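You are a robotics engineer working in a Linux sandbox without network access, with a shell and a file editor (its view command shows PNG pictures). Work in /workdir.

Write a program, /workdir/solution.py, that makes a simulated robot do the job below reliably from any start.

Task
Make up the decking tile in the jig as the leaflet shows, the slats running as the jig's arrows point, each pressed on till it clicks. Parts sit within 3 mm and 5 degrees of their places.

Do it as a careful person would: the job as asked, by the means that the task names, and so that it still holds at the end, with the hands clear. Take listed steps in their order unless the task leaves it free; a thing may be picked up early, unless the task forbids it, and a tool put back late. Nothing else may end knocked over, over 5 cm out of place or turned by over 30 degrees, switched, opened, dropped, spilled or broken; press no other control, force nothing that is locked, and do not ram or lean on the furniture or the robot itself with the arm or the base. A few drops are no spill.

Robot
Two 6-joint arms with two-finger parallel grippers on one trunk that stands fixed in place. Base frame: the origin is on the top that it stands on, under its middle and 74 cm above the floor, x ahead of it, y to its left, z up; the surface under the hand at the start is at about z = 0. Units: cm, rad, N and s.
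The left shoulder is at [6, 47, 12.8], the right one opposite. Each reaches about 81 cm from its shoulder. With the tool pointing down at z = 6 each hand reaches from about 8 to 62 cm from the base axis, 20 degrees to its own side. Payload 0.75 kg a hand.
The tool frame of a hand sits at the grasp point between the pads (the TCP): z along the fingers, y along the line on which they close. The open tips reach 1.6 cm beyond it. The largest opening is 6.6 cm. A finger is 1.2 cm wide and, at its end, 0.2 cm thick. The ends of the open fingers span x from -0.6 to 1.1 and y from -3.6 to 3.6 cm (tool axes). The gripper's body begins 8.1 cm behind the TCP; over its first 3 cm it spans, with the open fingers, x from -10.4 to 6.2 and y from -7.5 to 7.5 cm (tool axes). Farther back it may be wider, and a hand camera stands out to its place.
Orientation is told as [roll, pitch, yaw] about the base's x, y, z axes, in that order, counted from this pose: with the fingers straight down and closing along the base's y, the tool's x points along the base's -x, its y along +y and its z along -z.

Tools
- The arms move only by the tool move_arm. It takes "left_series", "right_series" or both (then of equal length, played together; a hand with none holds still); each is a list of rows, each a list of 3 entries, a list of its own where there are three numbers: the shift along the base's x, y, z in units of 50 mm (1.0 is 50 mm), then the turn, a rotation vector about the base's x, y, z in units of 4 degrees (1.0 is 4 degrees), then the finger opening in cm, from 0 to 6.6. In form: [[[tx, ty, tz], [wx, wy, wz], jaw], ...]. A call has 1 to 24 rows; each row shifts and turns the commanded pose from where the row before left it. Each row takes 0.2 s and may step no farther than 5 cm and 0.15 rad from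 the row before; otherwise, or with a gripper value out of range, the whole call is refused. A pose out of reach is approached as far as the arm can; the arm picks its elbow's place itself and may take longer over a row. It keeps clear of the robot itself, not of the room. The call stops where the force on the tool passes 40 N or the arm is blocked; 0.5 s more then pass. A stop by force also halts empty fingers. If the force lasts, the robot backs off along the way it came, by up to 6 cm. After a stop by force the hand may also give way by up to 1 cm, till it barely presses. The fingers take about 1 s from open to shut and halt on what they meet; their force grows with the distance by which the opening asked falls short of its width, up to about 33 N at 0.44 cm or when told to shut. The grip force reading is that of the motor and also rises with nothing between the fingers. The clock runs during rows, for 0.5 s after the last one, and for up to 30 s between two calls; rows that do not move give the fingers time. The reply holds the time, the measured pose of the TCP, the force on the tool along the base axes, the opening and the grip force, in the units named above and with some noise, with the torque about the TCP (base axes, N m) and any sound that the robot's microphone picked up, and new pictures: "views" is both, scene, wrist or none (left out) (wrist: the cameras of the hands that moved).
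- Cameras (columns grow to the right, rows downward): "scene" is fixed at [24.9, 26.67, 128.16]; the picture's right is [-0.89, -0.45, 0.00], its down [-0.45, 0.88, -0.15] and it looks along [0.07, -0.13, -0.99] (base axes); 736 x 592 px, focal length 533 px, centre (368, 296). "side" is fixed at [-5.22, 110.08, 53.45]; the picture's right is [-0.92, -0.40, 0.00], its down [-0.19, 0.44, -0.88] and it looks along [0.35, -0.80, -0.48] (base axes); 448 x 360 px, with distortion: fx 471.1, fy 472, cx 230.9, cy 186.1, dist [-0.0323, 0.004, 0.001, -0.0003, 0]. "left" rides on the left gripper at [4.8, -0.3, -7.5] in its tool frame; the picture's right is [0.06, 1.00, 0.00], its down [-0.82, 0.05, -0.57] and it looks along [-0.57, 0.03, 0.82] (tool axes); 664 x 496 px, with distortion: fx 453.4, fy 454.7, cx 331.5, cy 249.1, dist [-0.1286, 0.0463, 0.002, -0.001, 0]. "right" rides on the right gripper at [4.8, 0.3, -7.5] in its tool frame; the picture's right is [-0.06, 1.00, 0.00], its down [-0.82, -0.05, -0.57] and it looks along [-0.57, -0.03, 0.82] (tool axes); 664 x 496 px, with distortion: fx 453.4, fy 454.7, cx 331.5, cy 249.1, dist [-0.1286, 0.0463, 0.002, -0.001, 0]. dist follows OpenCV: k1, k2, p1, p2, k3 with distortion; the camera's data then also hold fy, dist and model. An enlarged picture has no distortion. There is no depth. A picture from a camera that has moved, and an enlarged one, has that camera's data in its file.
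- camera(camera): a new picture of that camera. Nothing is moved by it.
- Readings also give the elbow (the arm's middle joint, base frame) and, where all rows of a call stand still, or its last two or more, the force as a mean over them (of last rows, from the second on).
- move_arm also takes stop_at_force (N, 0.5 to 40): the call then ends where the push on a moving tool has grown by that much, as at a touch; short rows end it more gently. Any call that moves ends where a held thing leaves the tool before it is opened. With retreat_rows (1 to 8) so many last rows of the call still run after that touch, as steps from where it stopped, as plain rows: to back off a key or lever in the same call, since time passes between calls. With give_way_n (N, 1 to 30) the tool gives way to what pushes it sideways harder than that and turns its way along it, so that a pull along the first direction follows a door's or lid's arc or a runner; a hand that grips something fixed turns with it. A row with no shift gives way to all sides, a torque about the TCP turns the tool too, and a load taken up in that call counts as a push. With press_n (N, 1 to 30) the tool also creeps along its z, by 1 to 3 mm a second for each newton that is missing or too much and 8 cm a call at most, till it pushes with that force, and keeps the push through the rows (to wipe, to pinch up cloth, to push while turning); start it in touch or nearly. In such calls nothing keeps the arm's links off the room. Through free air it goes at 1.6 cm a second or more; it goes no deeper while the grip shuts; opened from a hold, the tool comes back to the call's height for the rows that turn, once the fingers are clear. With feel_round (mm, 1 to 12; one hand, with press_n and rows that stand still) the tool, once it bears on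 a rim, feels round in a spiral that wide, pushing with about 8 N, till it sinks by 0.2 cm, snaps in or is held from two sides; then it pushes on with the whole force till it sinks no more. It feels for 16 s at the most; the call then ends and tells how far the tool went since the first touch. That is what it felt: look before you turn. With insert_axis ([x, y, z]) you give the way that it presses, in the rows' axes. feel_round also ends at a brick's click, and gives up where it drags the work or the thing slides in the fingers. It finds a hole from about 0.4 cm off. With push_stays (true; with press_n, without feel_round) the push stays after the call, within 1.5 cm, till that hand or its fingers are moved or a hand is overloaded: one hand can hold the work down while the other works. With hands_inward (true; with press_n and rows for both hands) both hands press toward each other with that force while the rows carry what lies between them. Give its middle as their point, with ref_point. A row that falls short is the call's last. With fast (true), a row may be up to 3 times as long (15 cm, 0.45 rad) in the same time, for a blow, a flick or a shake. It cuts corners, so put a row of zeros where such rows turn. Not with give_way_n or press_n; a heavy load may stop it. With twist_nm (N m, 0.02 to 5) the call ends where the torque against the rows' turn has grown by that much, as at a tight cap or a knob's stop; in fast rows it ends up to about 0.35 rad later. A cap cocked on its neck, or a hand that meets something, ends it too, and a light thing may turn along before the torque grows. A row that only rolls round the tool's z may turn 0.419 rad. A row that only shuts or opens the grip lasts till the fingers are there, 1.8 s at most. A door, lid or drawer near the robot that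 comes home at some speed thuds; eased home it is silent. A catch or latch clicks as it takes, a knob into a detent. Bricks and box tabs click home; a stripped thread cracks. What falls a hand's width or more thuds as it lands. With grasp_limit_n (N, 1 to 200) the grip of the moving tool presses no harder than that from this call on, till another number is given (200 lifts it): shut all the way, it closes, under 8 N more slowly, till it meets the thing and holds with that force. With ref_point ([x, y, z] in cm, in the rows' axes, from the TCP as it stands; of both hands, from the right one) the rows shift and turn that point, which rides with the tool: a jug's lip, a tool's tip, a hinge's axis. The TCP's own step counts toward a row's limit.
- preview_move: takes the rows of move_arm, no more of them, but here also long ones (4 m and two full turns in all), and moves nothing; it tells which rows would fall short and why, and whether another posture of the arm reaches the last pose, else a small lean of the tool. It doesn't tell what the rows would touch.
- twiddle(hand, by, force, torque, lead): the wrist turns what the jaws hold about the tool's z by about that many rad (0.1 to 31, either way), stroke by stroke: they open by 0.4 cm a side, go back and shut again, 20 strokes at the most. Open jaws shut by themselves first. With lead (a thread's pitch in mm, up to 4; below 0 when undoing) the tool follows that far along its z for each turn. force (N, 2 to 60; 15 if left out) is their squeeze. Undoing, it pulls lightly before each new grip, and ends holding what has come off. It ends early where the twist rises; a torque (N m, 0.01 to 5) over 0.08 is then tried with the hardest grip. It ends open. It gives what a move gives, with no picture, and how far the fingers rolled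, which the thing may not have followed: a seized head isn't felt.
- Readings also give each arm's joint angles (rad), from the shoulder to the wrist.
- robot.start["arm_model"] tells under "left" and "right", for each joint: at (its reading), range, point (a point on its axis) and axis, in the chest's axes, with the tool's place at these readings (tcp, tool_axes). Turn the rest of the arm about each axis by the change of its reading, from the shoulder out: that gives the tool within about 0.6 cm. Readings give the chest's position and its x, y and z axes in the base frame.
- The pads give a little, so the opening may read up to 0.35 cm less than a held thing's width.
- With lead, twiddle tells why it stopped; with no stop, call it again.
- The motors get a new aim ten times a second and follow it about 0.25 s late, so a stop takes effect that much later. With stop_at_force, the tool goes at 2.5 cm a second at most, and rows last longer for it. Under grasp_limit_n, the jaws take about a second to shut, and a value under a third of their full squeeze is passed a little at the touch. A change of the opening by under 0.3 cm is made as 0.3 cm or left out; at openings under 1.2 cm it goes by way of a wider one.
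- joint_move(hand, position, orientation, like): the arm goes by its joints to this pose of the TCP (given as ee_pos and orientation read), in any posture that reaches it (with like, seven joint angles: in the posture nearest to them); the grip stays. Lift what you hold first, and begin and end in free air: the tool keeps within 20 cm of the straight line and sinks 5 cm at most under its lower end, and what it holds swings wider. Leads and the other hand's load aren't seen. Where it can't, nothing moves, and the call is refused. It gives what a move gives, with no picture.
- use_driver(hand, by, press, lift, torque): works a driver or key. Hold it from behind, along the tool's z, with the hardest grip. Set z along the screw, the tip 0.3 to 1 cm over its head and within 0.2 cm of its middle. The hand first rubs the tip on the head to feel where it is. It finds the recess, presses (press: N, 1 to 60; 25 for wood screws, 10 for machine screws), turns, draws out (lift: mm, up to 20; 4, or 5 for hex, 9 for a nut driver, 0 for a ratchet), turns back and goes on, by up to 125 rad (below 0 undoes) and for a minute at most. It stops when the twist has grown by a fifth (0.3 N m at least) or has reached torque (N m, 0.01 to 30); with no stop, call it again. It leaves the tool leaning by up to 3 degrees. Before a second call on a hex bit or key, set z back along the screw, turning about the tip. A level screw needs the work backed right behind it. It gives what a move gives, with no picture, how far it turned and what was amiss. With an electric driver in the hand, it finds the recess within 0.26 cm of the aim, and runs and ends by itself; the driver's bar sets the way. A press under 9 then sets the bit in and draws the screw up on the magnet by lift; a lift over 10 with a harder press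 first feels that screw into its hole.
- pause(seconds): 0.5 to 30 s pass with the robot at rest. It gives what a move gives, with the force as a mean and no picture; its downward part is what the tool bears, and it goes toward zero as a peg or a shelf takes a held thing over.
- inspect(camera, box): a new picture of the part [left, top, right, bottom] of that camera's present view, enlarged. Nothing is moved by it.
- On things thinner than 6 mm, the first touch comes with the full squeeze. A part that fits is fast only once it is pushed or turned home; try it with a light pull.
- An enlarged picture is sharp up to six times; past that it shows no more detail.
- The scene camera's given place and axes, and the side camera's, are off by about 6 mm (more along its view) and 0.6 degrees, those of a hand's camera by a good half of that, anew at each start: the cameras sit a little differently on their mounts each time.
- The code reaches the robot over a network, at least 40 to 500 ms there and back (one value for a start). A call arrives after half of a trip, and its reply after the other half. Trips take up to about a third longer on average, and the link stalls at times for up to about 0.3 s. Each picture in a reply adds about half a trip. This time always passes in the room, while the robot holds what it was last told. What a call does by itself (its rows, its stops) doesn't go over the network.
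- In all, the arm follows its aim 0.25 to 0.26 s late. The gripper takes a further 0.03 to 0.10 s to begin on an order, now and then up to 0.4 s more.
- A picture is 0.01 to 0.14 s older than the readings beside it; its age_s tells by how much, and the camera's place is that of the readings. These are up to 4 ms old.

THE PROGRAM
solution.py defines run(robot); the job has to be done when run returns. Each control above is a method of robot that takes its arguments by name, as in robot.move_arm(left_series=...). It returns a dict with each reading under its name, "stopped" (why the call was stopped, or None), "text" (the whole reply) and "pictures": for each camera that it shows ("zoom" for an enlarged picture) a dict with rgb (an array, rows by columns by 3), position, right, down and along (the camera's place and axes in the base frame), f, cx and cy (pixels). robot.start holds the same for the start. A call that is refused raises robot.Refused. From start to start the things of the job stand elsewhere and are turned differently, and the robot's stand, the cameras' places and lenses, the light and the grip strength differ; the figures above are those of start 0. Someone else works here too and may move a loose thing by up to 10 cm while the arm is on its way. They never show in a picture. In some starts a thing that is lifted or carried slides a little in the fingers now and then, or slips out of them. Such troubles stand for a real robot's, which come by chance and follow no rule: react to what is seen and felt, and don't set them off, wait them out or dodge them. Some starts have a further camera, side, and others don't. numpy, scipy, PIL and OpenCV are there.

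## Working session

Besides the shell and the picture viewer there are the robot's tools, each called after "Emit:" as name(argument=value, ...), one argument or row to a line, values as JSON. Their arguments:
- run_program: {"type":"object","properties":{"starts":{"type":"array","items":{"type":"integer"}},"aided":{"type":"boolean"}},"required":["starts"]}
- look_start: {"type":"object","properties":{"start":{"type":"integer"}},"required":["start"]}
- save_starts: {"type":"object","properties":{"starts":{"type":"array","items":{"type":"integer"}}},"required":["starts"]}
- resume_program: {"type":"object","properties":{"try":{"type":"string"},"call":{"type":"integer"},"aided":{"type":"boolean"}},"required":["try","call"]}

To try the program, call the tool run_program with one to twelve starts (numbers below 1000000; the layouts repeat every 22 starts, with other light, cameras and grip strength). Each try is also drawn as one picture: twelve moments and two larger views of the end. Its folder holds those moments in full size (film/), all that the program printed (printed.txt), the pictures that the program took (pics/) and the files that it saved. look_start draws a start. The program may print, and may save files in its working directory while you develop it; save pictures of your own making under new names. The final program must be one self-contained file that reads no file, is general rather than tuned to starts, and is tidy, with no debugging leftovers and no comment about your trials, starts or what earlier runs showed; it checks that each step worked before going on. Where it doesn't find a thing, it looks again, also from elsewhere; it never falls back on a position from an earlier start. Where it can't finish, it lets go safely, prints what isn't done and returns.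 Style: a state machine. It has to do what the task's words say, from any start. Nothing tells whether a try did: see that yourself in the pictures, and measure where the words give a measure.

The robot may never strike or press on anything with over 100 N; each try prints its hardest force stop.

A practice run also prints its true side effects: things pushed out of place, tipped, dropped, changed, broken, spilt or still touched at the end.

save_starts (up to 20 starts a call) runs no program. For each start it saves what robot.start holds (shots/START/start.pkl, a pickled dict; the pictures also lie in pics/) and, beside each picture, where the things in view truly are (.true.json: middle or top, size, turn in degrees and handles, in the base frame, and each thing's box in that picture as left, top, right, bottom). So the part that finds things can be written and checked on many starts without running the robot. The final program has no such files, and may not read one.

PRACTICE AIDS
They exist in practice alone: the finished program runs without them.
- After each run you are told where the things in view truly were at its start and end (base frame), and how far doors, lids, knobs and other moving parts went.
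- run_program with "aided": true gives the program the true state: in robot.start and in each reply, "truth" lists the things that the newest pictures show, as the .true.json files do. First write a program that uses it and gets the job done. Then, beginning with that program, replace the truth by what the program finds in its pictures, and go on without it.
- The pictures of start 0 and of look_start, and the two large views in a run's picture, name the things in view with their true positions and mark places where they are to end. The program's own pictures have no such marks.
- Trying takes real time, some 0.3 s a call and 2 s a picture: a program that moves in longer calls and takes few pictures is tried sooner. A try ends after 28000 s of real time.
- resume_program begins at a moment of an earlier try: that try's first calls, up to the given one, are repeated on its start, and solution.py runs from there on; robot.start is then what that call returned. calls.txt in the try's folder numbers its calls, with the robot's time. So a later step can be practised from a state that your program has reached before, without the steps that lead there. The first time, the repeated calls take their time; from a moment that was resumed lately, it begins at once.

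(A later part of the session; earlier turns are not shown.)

```bash
cd /workdir; cat src/30_vision.py
```

```text
# ---------------------------------------------------------------- pictures and model fitting

class View:
    """A picture with its lens."""

    def __init__(self, picture):
        self.rgb = picture['rgb'].astype(np.float32)
        self.size = np.array(self.rgb.shape[1::-1])
        self.focal = np.array([picture['f'], picture.get('fy', picture['f'])])
        self.centre = np.array([picture['cx'], picture['cy']])
        self.lens = np.array(picture.get('dist', np.zeros(5)), float)
        u, _, v = np.linalg.svd(np.array([picture[k] for k in ('right', 'down', 'along')]).T)
        self.given_pose = frame(u @ v, picture['position'])
        self.tone = cv2.GaussianBlur(np.sqrt(self.rgb + 12), (0, 0), 0.8)
        self.masks = np.zeros((0, 6, 4))  # solids in the way, in the camera's frame

    def project(self, points):
        flat = np.clip(points[..., :2] / np.maximum(points[..., 2:], 1e-3), -1.5, 1.5)
        x, y = flat[..., 0], flat[..., 1]
        r = x * x + y * y
        k1, k2, p1, p2, k3 = self.lens
        gain = 1 + r * (k1 + r * (k2 + r * k3))
        bent = np.stack([x * gain + 2 * p1 * x * y + p2 * (r + 2 * x * x),
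                         y * gain + p1 * (r + 2 * y * y) + 2 * p2 * x * y], -1)
        return bent * self.focal + self.centre

    def shows(self, points, solids):
        """Which points (camera frame) are in the picture and behind none of the solids."""
        pixels = self.project(points)
        seen = (points[:, 2] > 2) & (pixels > 4).all(1) & (pixels < self.size - 5).all(1)
        seen[seen] = ~hidden(points[seen], solids)
        return seen

    def ground(self, values, camera, xs, ys, z):
        """An image of this view, resampled on a level grid at height z; NaN where it isn't seen."""
        grid = np.stack(np.broadcast_arrays(xs[:, None], ys, z), -1)
        points = apply(inverse(camera), grid).astype('f4')
        pixels = self.project(points).astype('f4')
        pixels[points[..., 2] < 2] = -9
        if len(self.masks):
            pixels[hidden(points.reshape(-1, 3), self.masks).reshape(points.shape[:2])] = -9
        return cv2.remap(values, pixels, None, cv2.INTER_LINEAR, borderValue=np.nan)

    def outlines(self, camera, shape, area, z, cell=0.4, yaws=None):
        """Level poses within area (x0, x1, y0, y1) at which the shape stands out, as (score, pose)."""
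        if yaws is None:
            yaws = np.arange(0, 2 * np.pi / shape.symmetry - 0.01, np.pi / 36)
        pad = int(np.linalg.norm(shape.probes[..., :2], axis=-1).max() / cell) + 2
        xs, ys = (np.arange(a / cell - pad, b / cell + pad) * cell for a, b in (area[:2], area[2:]))
        tint = cv2.GaussianBlur(np.log(self.rgb + 6) @ shape.tint, (0, 0), 0.7)
        heights = np.round(shape.probes[..., 2], 2)
        layers = {height: self.ground(tint, camera, xs, ys, z + height) for height in np.unique(heights)}
        rows, columns = len(xs) - 2 * pad, len(ys) - 2 * pad
        scores = np.zeros((len(yaws), rows, columns), 'f4')
        for score, yaw in zip(scores, yaws):
            cells = np.rint((shape.probes @ rot_z(yaw).T)[..., :2] / cell).astype(int) + pad
            for probe, levels in zip(cells, heights):
                inside, above, below = (layers[height][i:i + rows, j:j + columns]
                                        for (i, j), height in zip(probe, levels))
                contrast = np.clip(inside - np.fmin(above, below), -1, 1)
                score += cv2.patchNaNs(contrast, 0.2) / len(cells)
        scores = (scores * 2 + np.roll(scores, 1, 0) + np.roll(scores, -1, 0)) / 4
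        best = cv2.GaussianBlur(scores.max(0), (0, 0), 0.6)
        peaks = np.argwhere((best == cv2.dilate(best, np.ones((7, 7)))) & (best > 0.3))
        found = [(scores[:, i, j].max(), level(xs[i + pad], ys[j + pad], z, yaws[scores[:, i, j].argmax()]))
                 for i, j in peaks]
        return sorted(found, key=lambda item: -item[0])

    def steps_across(self, pixels, normals, reach):
        """The clearest colour steps on a line across each edge point: offsets and strengths."""
        offsets = np.arange(-reach - 2, reach + 3)
        tangents = normals[:, ::-1] * (-1, 1)
        strip = 0
        for along in np.linspace(-3, 3, 5):
            grid = (pixels + along * tangents)[:, None] + offsets[:, None] * normals[:, None]
            strip = strip + cv2.remap(self.tone, grid.astype('f4'), None, cv2.INTER_LINEAR,
                                      borderMode=cv2.BORDER_REPLICATE) / 5
        change = strip[:, 2:] - strip[:, :-2]
        step = np.sqrt(change.mean(2) ** 2 + 2 * change.var(2))
        a, b, c = step[:, :-2], step[:, 1:-1], step[:, 2:]
        place = offsets[2:-2] + 0.5 * (a - c) / np.minimum(a - 2 * b + c, -1e-6)
        strength = np.where((b >= a) & (b > c), np.tanh(np.maximum(b - 0.1, 0) / 0.45), 0)
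        best = np.argsort(-strength, 1)[:, :3 + reach // 4]
        return np.take_along_axis(place, best, 1), np.take_along_axis(strength, best, 1)


class Belief:
    """The joint covariance of all that is estimated: arms, cameras, the jig and the parts."""

    def __init__(self):
        self.cov = np.zeros((0, 0))
        self.members = []

    def enrol(self, member, cov):
        index = len(self.cov) + np.arange(len(cov))
        self.cov = np.pad(self.cov, (0, len(cov)))
        self.reset(index, cov)
        self.members.append(member)
        return index

    def reset(self, index, cov):
        self.fade(index, 0)
        self.loosen(index, cov)

    def fade(self, index, keep):
        self.cov[index] *= keep
        self.cov[:, index] *= keep

    def loosen(self, index, cov):
        self.cov[np.ix_(index, index)] += cov

    def correct(self, step):
        for member in self.members:
            if step[member.index].any():
                member.correct(step[member.index])

    def save(self):
        return self.cov.copy(), [member.state.copy() for member in self.members]

    def restore(self, saved):
        self.cov = saved[0].copy()
        for member, state in zip(self.members, saved[1]):
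            member.state = state.copy()


class Body:
    """A rigid thing. Its state is its pose: in the base frame, or in the tool frame of its holder."""

    def __init__(self, belief, shape, pose, cov):
        self.belief, self.shape = belief, shape
        self.state, self.holder = pose, None
        self.index = belief.enrol(self, cov)

    @property
    def pose(self):
        return self.holder.tool() @ self.state if self.holder else self.state

    def put(self, state, cov, holder=None):
        self.state, self.holder = state, holder
        self.belief.reset(self.index, cov)

    def correct(self, step):
        self.state = nudge(self.state, step)

    def solids(self):
        return move_solids(self.pose, self.shape.solids)


class FixedCamera(Body):
    def camera(self):
        return self.state


class Edges:
    """The visible edge points of some bodies, and how they move across their edges with the state."""

    def __init__(self, view, eye, bodies, others):
        to_camera = inverse(eye.camera())
        solids = np.concatenate(
            [view.masks] + [move_solids(to_camera, body.solids()) for body in bodies + others])
        eye_rates = self.rates(eye, bodies)
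        first_edge = bodies[0].pose[:3, :3] @ bodies[0].shape.directions[0]
        columns = []
        for number, body in enumerate(bodies):
            T, shape = to_camera @ body.pose, body.shape
            seen = view.shows(apply(T, shape.points), solids)
            points = shape.points[seen]
            pixels = view.project(apply(T, points))
            flow = np.stack([view.project(apply(T, points + 1e-3 * axis)) - pixels
                             for axis in np.eye(3)], -1) / 1e-3
            tangents = np.einsum('nik,nk->ni', flow, shape.directions[seen])
            scale = np.linalg.norm(tangents, axis=1) + 1e-9
            normals = tangents[:, ::-1] * (1, -1) / scale[:, None]
            across = np.einsum('ni,nik->nk', normals, flow)
            own = np.c_[across, np.cross(points, across)]
            rates = np.zeros((len(points), len(body.belief.cov)))
            rates[:, body.index] = own
            rates[:, eye.index] = own @ eye_rates[number]
            share = np.minimum(scale * shape.length[seen] / 8, 1)
            crowd = np.bincount(shape.edge[seen], share)[shape.edge[seen]]
            lengthwise = np.abs(shape.directions[seen] @ body.pose[:3, :3].T @ first_edge) > 0.7
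            columns.append((pixels, normals, rates, share, share / (0.5 + 0.12 * crowd), lengthwise))
        self.pixels, self.normals, self.rates, self.share, self.weight, self.lengthwise = (
            np.concatenate(column) for column in zip(*columns))

    @staticmethod
    def rates(eye, bodies):
        """For each body, how its pose before the camera changes with the eye's state."""
        def poses():
            to_camera = inverse(eye.camera())
            return [to_camera @ body.pose for body in bodies]

        state, before, columns = eye.state.copy(), poses(), []
        for step in 1e-4 * np.eye(len(eye.index)):
            eye.correct(step)
            columns.append([difference(a, b) / 1e-4 for a, b in zip(before, poses())])
            eye.state = state.copy()
        return np.transpose(columns, (1, 2, 0))


def nearest_steps(places, strengths, expected, width):
    """For each expected offset, the step that suits it best and how well."""
    fit = strengths * np.exp(-0.5 * np.square((places - expected[..., None]) / width))
    best = fit.argmax(-1)
    return places[np.arange(len(places)), best], fit.max(-1)


def search(view, edges, cov, tries=2500):
    """The likeliest state step, sought from many guesses across the whole uncertainty."""
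    values, vectors = np.linalg.eigh(cov)
    root = vectors * np.sqrt(np.maximum(values, 0))
    pick = slice(None, None, 1 + len(edges.share) // 450)
    share, motion = edges.share[pick], edges.rates[pick] @ root
    _, sizes, modes = np.linalg.svd(motion / np.sqrt(len(share)), full_matrices=False)
    modes = modes[:max(1, min(12, (sizes > 0.15).sum()))]
    motion = motion @ modes.T
    doubt = np.sqrt(np.square(motion).sum(1).mean())
    reach = int(np.clip(3.2 * doubt + 5, 8, 110))
    places, strengths = view.steps_across(edges.pixels[pick], edges.normals[pick], reach)
    rng = np.random.default_rng(len(share))
    guesses = rng.normal(size=(tries, len(modes))) * rng.uniform(0.3, 1.4, (tries, 1))
    guesses[0] = 0
    rows, grid = np.arange(len(share)), np.arange(-reach, reach + 1.0)[:, None]
    widths = np.geomspace(np.clip(doubt / 3, 2.5, 9), 1.3, 5)
    for width, keep in zip(widths, (250, 120, 60, 30, 15)):
        target, fit = nearest_steps(places, strengths, np.repeat(grid, len(share), 1), width)
        for stage in range(4):
            cell = np.clip(np.rint(guesses @ motion.T).astype(int), -reach, reach) + reach
            score = (fit[cell, rows] * share).sum(1) - 0.6 * np.square(guesses).sum(1)
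            order = np.argsort(-score)[:keep]
            guesses, cell = guesses[order], cell[order]
            if stage < 3:
                pull = (fit[cell, rows] * share / (2 * width ** 2))[..., None] * motion
                normal = pull.transpose(0, 2, 1) @ motion + np.eye(len(modes))
                guesses = np.linalg.solve(normal, pull.transpose(0, 2, 1) @ target[cell, rows][..., None])[..., 0]
    return root @ modes.T @ guesses[0]


def fit(view, eye, bodies, others, seek):
    """Update the belief from the edges of the bodies; others only hide them. seek begins with a search.

    Returns the share of the edges that was found, lengthwise or crosswise, whichever is less.
    """
    belief = bodies[0].belief
    total = np.zeros(len(belief.cov))
    for narrowing in (1, 0.08) if seek else ():
        edges = Edges(view, eye, bodies, others)
        if len(edges.share) < 8:
            return 0.0
        step = search(view, edges, narrowing * belief.cov)
        belief.correct(step)
        total += step
    for widths in ((3, 2.2, 1.6), (1.5, 1.2, 1.2)):
        edges = Edges(view, eye, bodies, others)
        if len(edges.share) < 8:
            return 0.0
        places, strengths = view.steps_across(edges.pixels, edges.normals, 8)
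        step = np.zeros(len(total))
        for width in widths:
            target, match = nearest_steps(places, strengths, edges.rates @ step, width)
            pull = edges.rates.T * (match * edges.weight)
            information = pull @ edges.rates
            cov = np.linalg.solve(np.eye(len(total)) + belief.cov @ information, belief.cov)
            step = cov @ (pull @ target + information @ total) - total
        belief.correct(step)
        total += step
    belief.cov = (cov + cov.T) / 2
    found = np.bincount(edges.lengthwise, np.minimum(match / 0.5, 1) * edges.share, 2)
    return (found / np.maximum(np.bincount(edges.lengthwise, edges.share, 2), 2)).min()
```

```bash
cd /workdir; cat src/50_arm.py src/60_planner.py
```

```text
# ---------------------------------------------------------------- the arms

STILL = np.zeros(3), np.zeros(3)  # a row that neither shifts nor turns
WAIST_RANGE = -1.335, 1.125  # how far the trunk lets an arm turn inward and outward


class Chain:
    """Kinematics of one arm: waist, shoulder, elbow, forearm roll, wrist pitch, wrist roll."""

    def __init__(self, model, chest):
        points = np.array(model['point'])
        upper = points[3] - points[1]
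        self.shoulder = np.array(chest) + points[1]
        self.upper = np.linalg.norm(upper)
        self.fore = np.linalg.norm(points[5] - points[3])
        self.hand = np.linalg.norm(model['tcp'] - points[5])
        forward = np.cross(model['axis'][1], (0, 0, 1))
        self.crook = np.arctan2(upper @ forward, upper[2]) - model['at'][1]
        self.low, self.high = np.array(model['range'])[[0, 1, 3, 4, 5, 6]].T
        self.low[4] = 0.12  # a wrist that gets straight flips over
        self.low[0], self.high[0] = sorted(np.sign(self.shoulder[1]) * np.array(WAIST_RANGE))

    def links(self, q):
        """The places of the elbow and the wrist, and the tool's axes."""
        waist = rot_z(q[0])
        elbow = self.shoulder + self.upper * (waist @ rot_y(q[1] + self.crook))[:, 2]
        forearm = waist @ rot_y(q[1] + q[2])
        return elbow, elbow + self.fore * forearm[:, 2], forearm @ rot_z(q[3]) @ rot_y(q[4]) @ rot_z(q[5])

    def forward(self, q):
        _, wrist, axes = self.links(q)
        return frame(axes, wrist + self.hand * axes[:, 2])

    def wrist(self, T):
        """The wrist's place from the shoulder, for one pose of the tool or many."""
        return T[..., :3, 3] - self.hand * T[..., :3, 2] - self.shoulder

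    def joints(self, T):
        x, y, z = np.moveaxis(self.wrist(T), -1, 0)
        a, b = self.upper, self.fore
        d = np.clip(np.sqrt(x * x + y * y + z * z), 1, a + b - 1e-6)
        waist, dip = np.arctan2(y, x), np.arctan2(np.hypot(x, y), z)
        upper = dip - np.arccos((a * a + d * d - b * b) / (2 * a * d)) - self.crook
        fore = dip + np.arccos((b * b + d * d - a * a) / (2 * b * d))
        c, s, cf, sf = np.cos(waist), np.sin(waist), np.cos(fore), np.sin(fore)
        forearm = np.stack([c * cf, s * cf, -sf, -s, c, 0 * c, c * sf, s * sf, cf], -1)
        M = forearm.reshape(*d.shape, 3, 3) @ T[..., :3, :3]
        return np.stack([waist, upper, fore - upper, np.arctan2(M[..., 1, 2], M[..., 0, 2]),
                         np.arccos(np.clip(M[..., 2, 2], -1, 1)), np.arctan2(M[..., 2, 1], -M[..., 2, 0])], -1)

    def margins(self, T):
        """What is left of the reach (cm), of the joints' ranges (rad) and between forearm and mast (cm)."""
        wrist, q = self.wrist(T), self.joints(T)
        flat = wrist[..., :2]
        along = np.clip(flat @ -self.shoulder[:2] / np.square(flat).sum(-1), 0, 1)
        return (self.upper + self.fore - np.linalg.norm(wrist, axis=-1),
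                (np.minimum(q - self.low, self.high - q) * (4, 1, 1, 1, 1, 1)).min(-1),
                np.linalg.norm(self.shoulder[:2] + along[..., None] * flat, axis=-1) - 8)

    def load(self, q):
        """In proportion to the weight that shoulder, elbow and wrist bear, about 1 when stretched."""
        elbow, wrist, axes = self.links(q)
        out = np.array([np.cos(q[0]), np.sin(q[0]), 0])
        a, b, c = (elbow - self.shoulder) @ out, (wrist - elbow) @ out, 9 * axes[:, 2] @ out
        return np.array([0, (2.2 * a + 1.5 * b + 0.9 * c) / 100, (1.5 * b + 0.9 * c) / 50, 0, c / 10, 0])


class Arm:
    """One arm with its camera. Its state is what the readings miss: joint offsets, the joints'
    bending under load, a passing error of the tool's pose, and the camera's seat."""

    OFFSET, BEND, SLACK, MOUNT = slice(0, 6), slice(6, 12), slice(12, 18), slice(18, 24)
    SLACK_COV = spread(0.06, 0.06, 0.003, 0.003)
    JERK = np.array([1.5, 2.0, 2.5, 1.5, 1.7, 1.5]) * 1e-3  # scatter of a joint that breaks loose

    def __init__(self, robot, side, belief):
        self.robot, self.side, self.belief = robot, side, belief
        self.chain = Chain(robot.start['arm_model'][side], robot.start['chest position'])
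        self.read(robot.start)
        self.seat = inverse(self.chain.forward(self.q)) @ View(robot.start['pictures'][side]).given_pose
        self.state = np.zeros(24)
        doubt = np.r_[0.012, 0.012, 0.018, 0.04, 0.04, 0.04, 0, 0.008, 0.01, 0, 0.012, 0,
                      np.sqrt(np.diag(self.SLACK_COV)), [0.3] * 3, [0.006] * 3]
        self.index = belief.enrol(self, np.diag(doubt ** 2))
        self.restart()
        self.aim = self.aim_for(self.q)
        self.jaw = FULL_OPEN
        self.looked_from = self.q
        self.clicked = False  # set by the sound of a click

    def correct(self, step):
        self.state = self.state + step

    def read(self, reply):
        roll, pitch, yaw = reply[self.side + '_orientation']
        pose = frame(rot_z(yaw) @ rot_y(pitch) @ rot_x(roll) @ DOWN, reply[self.side + '_ee_pos'])
        self.q = self.chain.joints(pose)
        self.opening = reply[self.side + '_grip_width']
        self.reply = reply

    def error(self, q):
        return self.state[self.OFFSET] + self.state[self.BEND] * self.chain.load(q)

    def tool(self, q=None):
        """The tool's true pose at these readings."""
        q = self.q if q is None else q
        return nudge(self.chain.forward(q + self.error(q)), self.state[self.SLACK])

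    def camera(self):
        return self.tool() @ nudge(self.seat, self.state[self.MOUNT])

    def joints(self, T):
        """The readings at which the tool is truly at T."""
        q = self.chain.joints(T @ inverse(nudge(np.eye(4), self.state[self.SLACK])))
        return q - self.error(q)

    def send(self, rows, **options):
        """Play rows of (shift, turn); those beyond one call's length go first, without the options."""
        series = [[list(shift / 5), list(np.degrees(turn) / 4), self.jaw] for shift, turn in rows]
        short = False
        while series and not short:
            count = (len(series) - 1) % 24 + 1
            batch, series = series[:count], series[count:]
            self.read(self.robot.move_arm(**{self.side + '_series': batch}, **({} if series else options)))
            self.clicked |= any(line.startswith('heard') and 'snap' in line for line in self.reply['text'].splitlines())
            short = bool(self.reply['stopped']) or 'out of reach' in self.reply['text']
        if short:
            self.restart()
        return not short

    def restart(self):
        """The robot has changed the commanded pose itself: count on from where the arm is."""
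        self.lead, self.goal, self.aim = np.zeros(6), self.q, self.q

    def aim_for(self, q):
        """The command that brings the joints to q: it makes up for their sag and their friction."""
        load = self.chain.load(q)[1]
        sag = np.array([0, 2 + 20 * load, 8, 0, 2, 0])
        friction = np.array([2, 1.5 + 15 * load, 7, 3, 4, 2.5])
        return q + (friction * self.lead - sag) * 1e-3

    def follow(self, path, rest=0, touching=False, **options):
        """Go through these readings, one per row.

        A move that ends in free air also tells how far the joints trail their aim.
        """
        rows = []
        for q in path:
            self.lead = np.where(np.abs(q - self.goal) > 2e-4, np.sign(q - self.goal), self.lead)
            aim = self.aim_for(q)
            A, B = self.chain.forward(self.aim), self.chain.forward(aim)
            shift, turn = B[:3, 3] - A[:3, 3], rotation_vector(B[:3, :3] @ A[:3, :3].T)
            parts = int(max(np.linalg.norm(shift) / 4.9, np.linalg.norm(turn) / 0.148)) + 1
            rows += [(shift / parts, turn / parts)] * parts
            self.aim, self.goal = aim, q
        done = self.send(rows + [STILL] * rest, **options)
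        if done and not touching:
            self.aim, self.goal = self.aim_for(self.q), self.q
        if self.jaw and 'left the tool' in (self.reply['stopped'] or ''):  # as it should: it was let go
            reached = np.linalg.norm(np.array(path) - self.q, axis=1).argmin()
            return self.follow(path[reached:], rest, touching, **options)
        return done

    def rows_between(self, a, b, step):
        """Readings from a to b, straight in joint space, at most step apart."""
        poses = [self.chain.forward(a + (b - a) * t) for t in np.linspace(0, 1, 5)]
        moves = np.array([difference(A, B) for A, B in zip(poses, poses[1:])])
        count = 4 * max(np.linalg.norm(moves[:, :3], axis=1).max() / step,
                        np.linalg.norm(moves[:, 3:], axis=1).max() / 0.125)
        return [a + (b - a) * t for t in np.linspace(0, 1, int(count) + 2)[1:]]

    def travel(self, stations, step=3.5, **options):
        path, before = [], self.q
        for q in stations:
            path += self.rows_between(before, q, step)
            before = q
        return self.follow(path, **options)

    def line(self, T, step=1.0, **options):
        """Take the tool straight to T."""
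        start = self.tool()
        move = difference(start, T)
        count = int(max(np.linalg.norm(move[:3]) / step, np.linalg.norm(move[3:]) / 0.1)) + 1
        return self.follow([self.joints(nudge(start, move * k / count)) for k in range(1, count + 1)],
                           **options)

    def settle(self, T, part, tolerance, tries=6):
        """Bring a frame that rides on the tool (part) to T, within the six tolerances.

        Joints stick and then jump, so each correction uses only those that promise a gain.
        """
        for attempt in range(tries + 1):
            miss = difference(T, self.tool() @ part) / tolerance
            if np.abs(miss).max() < 1 or attempt == tries:
                break
            rates = np.array([difference(T, self.tool(self.q + 1e-4 * axis) @ part) / tolerance - miss
                              for axis in np.eye(6)]).T / 1e-4
            options = []
            for used in itertools.product((False, True), repeat=6):
                if any(used):
                    A = rates * used
                    step = -np.linalg.solve(A.T @ A + 100 * np.eye(6), A.T @ miss)
                    cost = np.square(miss + A @ step).sum() + np.square(A * self.JERK).sum()
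                    options.append((cost, step))
            if not self.follow([self.q + min(options, key=lambda option: option[0])[1]]):
                break
        return np.abs(miss).max()

    def grip(self, opening, **options):
        self.jaw = float(np.clip(opening, 0, FULL_OPEN))
        return self.send([STILL], **options)

    def push_down(self, force, rows, **options):
        """Go down till the tool bears with this force, then ease off."""
        self.send([STILL] * rows, press_n=force, insert_axis=[0, 0, -1], **options)
        self.restart()

    def view(self):
        """The picture that came with the last move, or else a new one."""
        if self.side not in self.reply['pictures']:
            self.grip(self.jaw, views='wrist')
        view = View(self.reply['pictures'].pop(self.side))
        view.masks = move_solids(inverse(self.camera()) @ self.tool(), finger_solids(self.opening))
        keep = np.exp(-np.linalg.norm((self.q - self.looked_from) * (2, 2, 2, 1, 1, 0.5)) - 0.02)
        self.state[self.SLACK] *= keep
        self.belief.fade(self.index[self.SLACK], keep)
        self.belief.loosen(self.index[self.SLACK], (1 - keep ** 2) * self.SLACK_COV)
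        self.looked_from = self.q
        return view


# ---------------------------------------------------------------- planning

class Terrain:
    """Height maps of what stands on the table: exact, with a tight margin, and with a wide one.

    Tall things get the wide margin in both.
    """

    CELL, CORNER, SIZE = 0.25, np.array([-30.0, -95.0]), np.array([500, 760])

    def __init__(self, shoulders, low, tall, margin):
        self.exact, high = self.draw(low), self.draw(tall)
        posts = [((0, 0), 3, 4.8), ((0, 0), 99, 2.6)]  # the mast, then the arms' bases
        for shoulder in shoulders:
            posts += [(shoulder[:2], 1.5, 10), (shoulder[:2], 18, 6.5)]
        for centre, height, radius in posts:
            cv2.circle(high, self.cell(np.array(centre))[::-1].tolist(), int(radius / self.CELL), height, -1)
        high = self.widen(high, margin)
        self.tight = np.maximum(self.widen(self.exact, self.CELL), high)
        self.wide = np.maximum(self.widen(self.exact, margin), high)

    def cell(self, points):
        return np.clip(((points[..., :2] - self.CORNER) / self.CELL + 0.5).astype(int), 0, self.SIZE - 1)

    def widen(self, heights, margin):
        size = 2 * round(margin / self.CELL) + 1
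        return cv2.dilate(heights, cv2.getStructuringElement(cv2.MORPH_ELLIPSE, (size, size)))

    def draw(self, bodies):
        heights = np.zeros(self.SIZE, 'f4')
        for body in bodies:
            outline, solids = apply(body.pose, body.shape.points), body.solids().astype('f4')
            (i0, j0), (i1, j1) = self.cell(outline.min(0) - 2), self.cell(outline.max(0) + 2)
            xy = (np.mgrid[i0:i1, j0:j1].transpose(1, 2, 0) * self.CELL + self.CORNER).astype('f4')
            for planes in solids:
                slope = np.where(np.abs(planes[:, 2]) < 1e-6, 1e-6, planes[:, 2])
                z = (planes[:, 3] - xy @ planes[:, :2].T) / slope
                top, bottom = z[..., slope > 0].min(-1), z[..., slope < 0].max(-1)
                heights[i0:i1, j0:j1] = np.maximum(heights[i0:i1, j0:j1], np.where(top > bottom, top, 0))
        return heights

    def height(self, layer, points):
        cells = self.cell(points)
        return layer[cells[..., 0], cells[..., 1]]

    def gap(self, layer, poses, hull):
        """For each pose, the least height of the hull's points over the layer."""
        points = apply_each(poses, hull)
        return (points[..., 2] - self.height(layer, points)).min(-1)

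    def strain(self, arm, tools, lift, opening=None):
        """The cost of each pose of the tool, with room to lift it; infinite where it can't be had.

        The fingers are minded if their opening is given.
        """
        reach, play, mast = np.minimum(arm.chain.margins(tools), arm.chain.margins(raised(tools, lift)))
        cost = penalty(reach - 0.7, 4.5) + 0.5 * penalty(play - 0.1, 0.25) + 0.5 * penalty(mast, 3)
        free = np.isfinite(cost)
        poses = tools[free]
        crowding = (0.5 * penalty(self.gap(self.tight, poses, BODY_HULL) - 0.3, 1.5)
                    + 0.3 * (self.gap(self.wide, poses, BODY_HULL) < 0))
        if opening is not None:
            crowding += np.where(self.gap(self.tight, poses, finger_hull(opening - 0.6)) < -0.05, np.inf, 0)
            crowding += 0.6 * (self.gap(self.tight, poses, finger_hull(opening + 0.3)) < -0.05)
        cost[free] += crowding
        return cost

    def route(self, arm, target, hull):
        """Readings that take the tool to the target, if need be by way of an upright pose; or None."""
        chain, start = arm.chain, arm.tool()
        waist = chain.joints(np.array([start, target]))[:, 0].mean().clip(-0.9, 0.9)
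        upright = hand_pose((*(chain.shoulder + 30 * rot_z(waist)[:, 0])[:2], 16), waist)
        for stops in ((start, target), (start, upright, target)):
            legs = [self.leg(chain, A, B, hull) for A, B in zip(stops, stops[1:])]
            if all(legs):
                return [arm.joints(T) for leg in legs for T in leg]
        return None

    def leg(self, chain, origin, target, hull):
        """Poses of the tool from the origin to the target, low over what is in the way; or None."""

        def describe(T):
            x, y, _ = chain.wrist(T)
            waist, yaw = np.arctan2(y, x), heading(T @ frame(DOWN))
            tilt = rotation_vector(rot_z(-yaw) @ T[:3, :3] @ DOWN)
            return np.r_[waist, np.hypot(x, y), apply(T, TIP)[2], wrap(yaw - waist), tilt]

        def compose(waist, radius, height, yaw, *tilt):
            R = rot_z(waist + yaw) @ rotation(tilt) @ DOWN
            x, y, _ = chain.shoulder + radius * rot_z(waist)[:, 0] + chain.hand * R[:, 2]
            return frame(R, (x, y, height - R[2] @ TIP))

        start, end = describe(origin), describe(target)
        change = np.abs(end - start)
        length = np.hypot(change[0] * max(start[1], end[1]), change[1]) + 12 * change[3:].sum()
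        t = np.linspace(0, 1, int(length / 3) + 3)
        distance = np.abs(t - t[:, None]) * max(length, 3)
        ceiling = np.maximum(self.wide, MAT_THICK + PIN_HEIGHT)  # a part may have been moved anywhere
        best, least = None, np.inf
        for (early, late), tuck, arch in itertools.product(((0, 1), (0, 0.5), (0.5, 1)), (0, 4, 10, 20), (0, 8)):
            turn = np.clip((t - early) / (late - early), 0, 1)
            way = start + (end - start) * np.c_[t, t, t, turn, turn, turn, turn]
            way[:, 1:3] += np.sin(np.pi * t)[:, None] * (-tuck, arch)
            poses = np.array([compose(*station) for station in way])
            need = np.maximum(1.2 - self.gap(ceiling, poses, hull), 0)
            need[[0, -1]] = np.maximum(-self.gap(self.tight, poses[[0, -1]], hull), 0).clip(0, 2)
            lift = (need - 0.7 * distance).max(1)
            poses[:, 2, 3] += lift
            reach, play, mast = np.array(chain.margins(poses))[:, 1:-1].min(1)
            cost = (0.02 * tuck + 0.1 * arch + 0.05 * (late - early < 1) + 0.1 * lift.max()
                    + penalty(reach - 0.4, 1.5) + penalty(play - 0.04, 0.2) + penalty(mast, 2))
            if cost < least:
                best, least = [*poses, target], cost
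        return best

    def viewpoints(self, arm, point, distances):
        """The poses of the tool from which its camera looks at the point, the easiest first."""
        tools = []
        for yaw, pitch, distance in itertools.product(np.arange(16) * np.pi / 8, (-0.35, 0, 0.3), distances):
            camera = hand_pose((0, 0, 0), yaw, pitch) @ arm.seat
            tools.append(shifted(camera, point - distance * camera[:3, 2] - camera[:3, 3]) @ inverse(arm.seat))
        tools = np.array(tools)
        cost = self.strain(arm, tools, 2) + penalty(self.gap(self.wide, tools, finger_hull(FULL_OPEN)) - 4, 2)
        order = np.argsort(cost)
        return list(tools[order[cost[order] < 1]])


class Planner:
    """How parts of one kind get to their places, if need be by way of free spots on the table."""

    LIFT = 2.6

    def __init__(self, terrain, arms, kind, goals, surcharges):
        """surcharges: for each goal and arm, an extra cost from earlier failures."""
        self.terrain, self.arms, self.kind = terrain, arms, kind
        self.goals, self.surcharges = np.array(goals), np.array(surcharges)
        yaws = np.arange(0, 2 * np.pi / kind.shape.symmetry - 0.01, np.pi / 8)
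        spots = np.tile(np.array([level(0, 0, 0, yaw) for yaw in yaws]), (24, 37, 1, 1, 1))
        spots[..., :2, 3] = np.mgrid[5:65:2.5, -45:46:2.5].transpose(1, 2, 0)[:, :, None]
        spots = spots.reshape(-1, 4, 4)
        self.spots = spots[terrain.gap(terrain.wide, spots, kind.underside) > -0.1]
        at_spots = np.array([self.on_table(arm, self.spots, kind.grips).min(1) + kind.awkward for arm in arms])
        at_goals = np.array([self.in_jig(arm, kind.grips).min(1) + 3 * kind.awkward for arm in arms])
        self.holding = at_goals.min(1)  # for each arm and grip, the cost of getting a held part home
        for _ in range(2):
            self.from_spots = 1 + (at_spots + self.holding[:, None]).min((0, 2))
            self.holding = np.minimum(self.holding, (1.5 * at_spots + self.from_spots[:, None]).min(1, initial=np.inf))

    def tools(self, poses, grips):
        """The tool's poses, by pose of the part, turn of its symmetry, and grip."""
        return poses[:, None, None] @ self.kind.turns[:, None] @ grips

    def on_table(self, arm, poses, grips, fingers=True):
        return self.terrain.strain(arm, self.tools(poses, grips), self.LIFT, self.kind.opening if fingers else None)

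    def in_jig(self, arm, grips):
        cost = self.terrain.strain(arm, self.tools(self.goals, grips), self.kind.hover)
        return 2 * cost + self.surcharges[:, self.arms.index(arm), None, None]

    def fetching(self, poses, fingers=True):
        """The cost of getting a part home from each pose, by pose, arm, turn and grip."""
        cost = np.stack([self.on_table(arm, poses, self.kind.grips, fingers) for arm in self.arms], 1)
        return cost + self.kind.awkward + self.holding[:, None]

    def pick(self, pose, surcharge, fingers):
        """The best way to take up a part at this pose: (cost, arm, turn, number of the grip)."""
        cost = self.fetching(pose[None], fingers)[0] + surcharge[:, None]
        side, turn, grip = np.unravel_index(cost.argmin(), cost.shape)
        return cost.min(), self.arms[side], self.kind.turns[turn], grip

    def deliver(self, arm, grip, origin, awkward):
        """Where a part that is held so goes next, the best first: (number of the goal or None, pose)."""
        in_jig = self.in_jig(arm, grip[None])[..., 0] + 3 * awkward
        on_table = 1.5 * (self.on_table(arm, self.spots, grip[None])[..., 0] + awkward)
        poses = np.concatenate([self.goals, self.spots])[:, None] @ self.kind.turns
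        cost = np.concatenate([in_jig, on_table + np.minimum(self.from_spots, 50)[:, None]])
        cost += 0.002 * np.linalg.norm(poses[..., :2, 3] - origin[:2, 3], axis=-1) - 0.03 * poses[..., :2, 0] @ origin[:2, 0]
        best = np.unravel_index(np.argsort(cost, None)[:12], cost.shape)
        return [(i if i < len(self.goals) else None, poses[i, j]) for i, j in zip(*best) if np.isfinite(cost[i, j])]

    def hardship(self, poses):
        """For each pose of a part, the cost of fetching it, or else more the farther it is out of reach."""
        reach, play, mast = np.stack([arm.chain.margins(self.tools(poses, self.kind.grips)) for arm in self.arms], 2)
        lack = np.maximum(2 - reach, 0) + 6 * np.maximum(0.2 - play, 0) + np.maximum(-mast, 0)
        distance = np.min([np.linalg.norm(poses[:, :3, 3] - arm.chain.shoulder, axis=1) for arm in self.arms], 0)
        return np.minimum(self.fetching(poses).min((1, 2, 3)), 12) + lack.min((1, 2, 3)) + 2 * np.maximum(distance - 64, 0)

    def pushes(self, pose):
        """Ways to push a part across the table: (point of contact, normal there, direction, length, outcome)."""
        terrain, underside = self.terrain, self.kind.underside
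        gyration = np.square(underside).sum(1).mean()
        overlap = min(terrain.gap(terrain.tight, pose, underside), 0) - 0.1
        for (inside, outside, _), slant in itertools.product(apply(pose, self.kind.shape.probes), (-0.65, -0.3, 0, 0.3, 0.65)):
            contact, normal = (inside + outside) / 2, (inside - outside) / np.linalg.norm(inside - outside)
            direction, moved = rot_z(slant) @ normal, pose
            for length in range(1, 8):
                point = contact + (length - 1) * direction
                lever = (point - moved[:3, 3]) * (1, 1, 0)
                turn = np.cross(lever, direction)[2] / (gyration + lever @ lever)
                moved, slant = level(*(point + direction), turn) @ shifted(moved, -point), slant - turn
                if abs(slant) > 0.95 or terrain.gap(terrain.tight, moved, underside) < overlap:
                    break
                if length in (2, 4, 7):
                    yield contact, normal, direction, length, moved

    def stroke(self, pose, terrain, run_up):
        """The best push with shut fingers on a part that can't be gripped: (arm, from, to), or None.

        terrain shows the part, while the planner's own leaves it out.
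        """
        top = self.kind.shape.probes[0, 0, 2]
        ways = list(itertools.product(np.arange(24) * np.pi / 12, np.radians((30, 0, -25, -38, -46, -52, -56)), (0.25, 0.55)))
        hands = np.array([hand_over((0, 0, pose[2, 3] + share * top), yaw, pitch) for yaw, pitch, share in ways])
        awkward = np.array([pitch ** 2 + share for _, pitch, share in ways])
        fingers = apply_each(hands, finger_hull(0, np.arange(0, 5, 0.25)))
        pushes = list(self.pushes(pose))
        hardship = self.hardship(np.array([pose] + [push[-1] for push in pushes]))
        best, least = None, np.inf
        for gain, (contact, normal, direction, length, _) in sorted(zip(hardship[0] - hardship[1:], pushes),
                                                                   key=lambda option: -option[0]):
            if gain < max(0.1, -least):
                break
            foremost = np.where(fingers[..., 2] < contact[2], fingers @ normal, -np.inf).argmax(1)
            start = hands.copy()
            start[:, :2, 3] += (contact - run_up * direction - fingers[np.arange(len(hands)), foremost])[:, :2]
            middle, end = (shifted(start, (run_up + length) * direction * share) for share in (0.5, 1))
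            for arm in self.arms:
                cost = (terrain.strain(arm, start, 1.6, 1.2) + self.terrain.strain(arm, middle, 0, 1.2)
                        + self.terrain.strain(arm, end, 1.6, 1.2)) / 3 + awkward - gain
                if cost.min() < least:
                    best, least = (arm, start[cost.argmin()], end[cost.argmin()]), cost.min()
        return best
```

```bash
cd /workdir; cat src/70_world.py
```

```text
# ---------------------------------------------------------------- what is known of the table

TABLE = (-8, 88, -78, 78)
FIXED = np.zeros((6, 6))
FLAT = spread(0.5, 0.02, 0.002, 0.05)  # doubt about a part that lies on the table
PERCHED = spread(0.7, 0.8, 0.12, 0.07)  # and about one that lies on something else


class Part(Body):
    """Its status is 'lost', 'loose', 'held', 'seated' (in the jig) or 'clicked' (one with its mat)."""

    def __init__(self, belief, kind):
        super().__init__(belief, kind.shape, np.eye(4), FIXED)
        self.kind, self.status, self.perched = kind, 'lost', False
        self.surcharge = np.zeros((2, len(kind.grips)))  # for each arm and grip, from failures
        self.place = None
        self.pressed = False  # in vain, as it lies now

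    def lies(self, pose, perched):
        self.status, self.perched = 'loose', perched
        self.put(pose, FIXED)

    def lose(self):
        self.status = 'lost'
        self.put(self.pose, FIXED)

    def coincides(self, pose, distance):
        turn = wrap(heading(pose) - heading(self.pose), 2 * np.pi / self.kind.shape.symmetry)
        return apart(pose, self.pose) < distance and abs(turn) < 0.2


class Place:
    """Where a part belongs, on the jig or on a mat."""

    def __init__(self, kind, base, offset):
        self.kind, self.base, self.offset = kind, base, offset
        self.surcharge = np.zeros(2)  # for each arm, from failures

    @property
    def pose(self):
        return self.base.pose @ self.offset


class World:
    def __init__(self, robot):
        self.robot, self.belief = robot, Belief()
        self.arms = [Arm(robot, side, self.belief) for side in ('left', 'right')]
        self.camera = FixedCamera(self.belief, None, View(robot.start['pictures']['scene']).given_pose, FIXED)
        self.jig = Body(self.belief, jig_shape(), np.eye(4), FIXED)
        self.leaflet = Body(self.belief, leaflet_shape(), np.eye(4), FIXED)
        self.fixtures = []  # the jig and the leaflet, once they are found
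        self.parts = [Part(self.belief, kind) for kind in KINDS for _ in range(kind.count)]
        self.places = []  # those still to be filled

    def having(self, *status):
        return [part for part in self.parts if part.status in status]

    def standing(self):
        return self.fixtures + self.having('loose', 'seated')

    def terrain(self, margin=1.5, without=()):
        low = [body for body in self.standing() if body is not self.leaflet and body not in without]
        tall = [body for body in self.fixtures if body is self.leaflet]
        return Terrain([arm.chain.shoulder for arm in self.arms], low, tall, margin)

    def scene(self):
        return View(self.robot.camera(camera='scene')['pictures']['scene'])

    def fit(self, view, eye, bodies, least=0.6, seek=True):
        """Fit the bodies to the view. Returns how well they were found, or 0 with nothing changed."""
        saved = self.belief.save()
        others = [body for body in self.standing() + self.having('held')
                  if body not in bodies and (apart(body.pose, bodies[0].pose) < 30 or body is self.leaflet)]
        share = fit(view, eye, bodies, others, seek)
        if share >= least:
            return share
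        self.belief.restore(saved)
        return 0.0

    def refit(self, view, eye, body, pose, doubt, least=0.6, seek=True):
        """Fit one body afresh from this guess, and hold it fixed there."""
        body.put(pose, doubt)
        share = self.fit(view, eye, [body], least, seek)
        body.put(body.pose, FIXED)
        return share

    def find_fixture(self, view, eye, body, height, area, yaws=None):
        """Find the jig or the leaflet."""
        before = body.pose
        for _, pose in view.outlines(eye.camera(), body.shape, area, height, 0.6, yaws)[:3]:
            if self.refit(view, eye, body, pose, FLAT, 0.5):
                self.fixtures += [] if body in self.fixtures else [body]
                return True
        body.put(before, FIXED)
        return False

    def find_leaflet(self, view):
        if self.leaflet not in self.fixtures or not self.refit(view, self.camera, self.leaflet, self.leaflet.pose, FLAT, 0.5):
            self.find_fixture(view, self.camera, self.leaflet, 0, (30, 85, -45, 45), np.radians(np.arange(-40, 41, 2.5)))

    def read_arrows(self, view, eye):
        """For each quarter of the jig the heading of its arrow, or None if one of them isn't clear."""
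        brightness, arrows = np.log(view.rgb.mean(2) + 6), {}
        along, across = np.r_[-2.4:-0.8:0.2, 1:2.5:0.2], np.arange(-0.3, 0.31, 0.1)
        for i, j in CORNERS:
            lines = []
            for yaw in (0, np.pi / 2):
                camera = inverse(self.jig.pose @ level(i * ARROW_CENTRE, j * ARROW_CENTRE, 0, yaw)) @ eye.camera()
                lines.append(view.ground(brightness, camera, along, across, 0).min(1).mean())
            if not abs(lines[0] - lines[1]) > 0.15:
                return None
            arrows[i, j] = np.argmin(lines) * np.pi / 2
        return arrows

    def lay_out(self, arrows):
        self.jig.shape = jig_shape(arrows)
        self.places = [Place(JOINER, self.jig, level(0, 0, -POCKET_DEPTH))]
        self.places += [Place(MAT, self.jig, level(i * MAT_CENTRE, j * MAT_CENTRE, 0, yaw))
                        for (i, j), yaw in arrows.items()]

    def place_under(self, part):
        """The open place that the part lies in, if any."""
        kind = part.kind
        for place, turn in itertools.product(self.places, kind.turns):
            miss = apply(inverse(place.pose @ turn) @ part.pose, kind.underside) - kind.underside
            if place.kind is kind and (np.abs(miss) < kind.leeway).all():
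                return place
        return None

    def forget_play(self):
        """What sits in the jig has some play there, which is measured anew each time."""
        for part in self.having('seated'):
            part.put(part.place.pose, spread(0.06, 0.005, 0.001, 0.006))

    def fill(self, place, part):
        self.places.remove(place)
        part.place = place
        if place.base is self.jig:
            part.status = 'seated'
            part.put(place.pose, FIXED)
        else:
            part.status = 'clicked'
            part.put(place.pose, FIXED)
            place.base.shape = place.base.shape.joined(part.shape, place.offset)
        if part.kind is MAT:
            self.places += [Place(DARK if row else PALE, part, level(0, row * SLAT_PITCH, SLAT_SEAT))
                            for row in (-1, 0, 1)]

    def confirm(self, view):
        """Check in the scene picture that the parts on the table are still where they were."""
        for part in self.having('loose'):
            if not part.perched and not self.refit(view, self.camera, part, part.pose, FLAT / 4, 0.65, False):
                part.lose()

    def discover(self, view, eye, area, cell=0.4):
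        """Look in this view for the parts that are lost."""
        camera = eye.camera()
        if self.leaflet in self.fixtures:
            view.masks = np.concatenate([view.masks, move_solids(inverse(camera), self.leaflet.solids())])
        kinds = [kind for kind in KINDS if any(part.kind is kind for part in self.having('lost'))]
        candidates = [(score, kind, pose) for kind in kinds
                      for score, pose in view.outlines(camera, kind.shape, area, 0, cell)[:30] if score > 0.45]
        terrain = self.terrain()
        for _, kind, pose in sorted(candidates, key=lambda candidate: -candidate[0]):
            lost = [part for part in self.having('lost') if part.kind is kind]
            if not lost or any(other.kind is kind and other.coincides(along_sight(camera, pose, other.pose[2, 3]), 3)
                               for other in self.having('loose', 'seated', 'clicked')):
                continue
            part = min(lost, key=lambda part: apart(part.pose, pose))
            support = terrain.height(terrain.exact, apply(pose, kind.shape.probes[:, 0]))
            perched = np.mean(support > 0.2) > 0.1
            guess = along_sight(camera, pose, np.percentile(support, 70)) if perched else pose
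            share, pose = max(((self.refit(view, eye, part, guess @ level(0, 0, 0, turn), FLAT, 0.65), part.pose)
                               for turn in ((0, np.pi / 2) if kind is MAT else (0,))), key=lambda trial: trial[0])
            if share:
                part.lies(pose, perched)


def along_sight(camera, pose, height):
    """The pose, slid along the camera's line of sight to this height."""
    sight = camera[:3, 3] - pose[:3, 3]
    return shifted(pose, sight * (height - pose[2, 3]) / sight[2])
```

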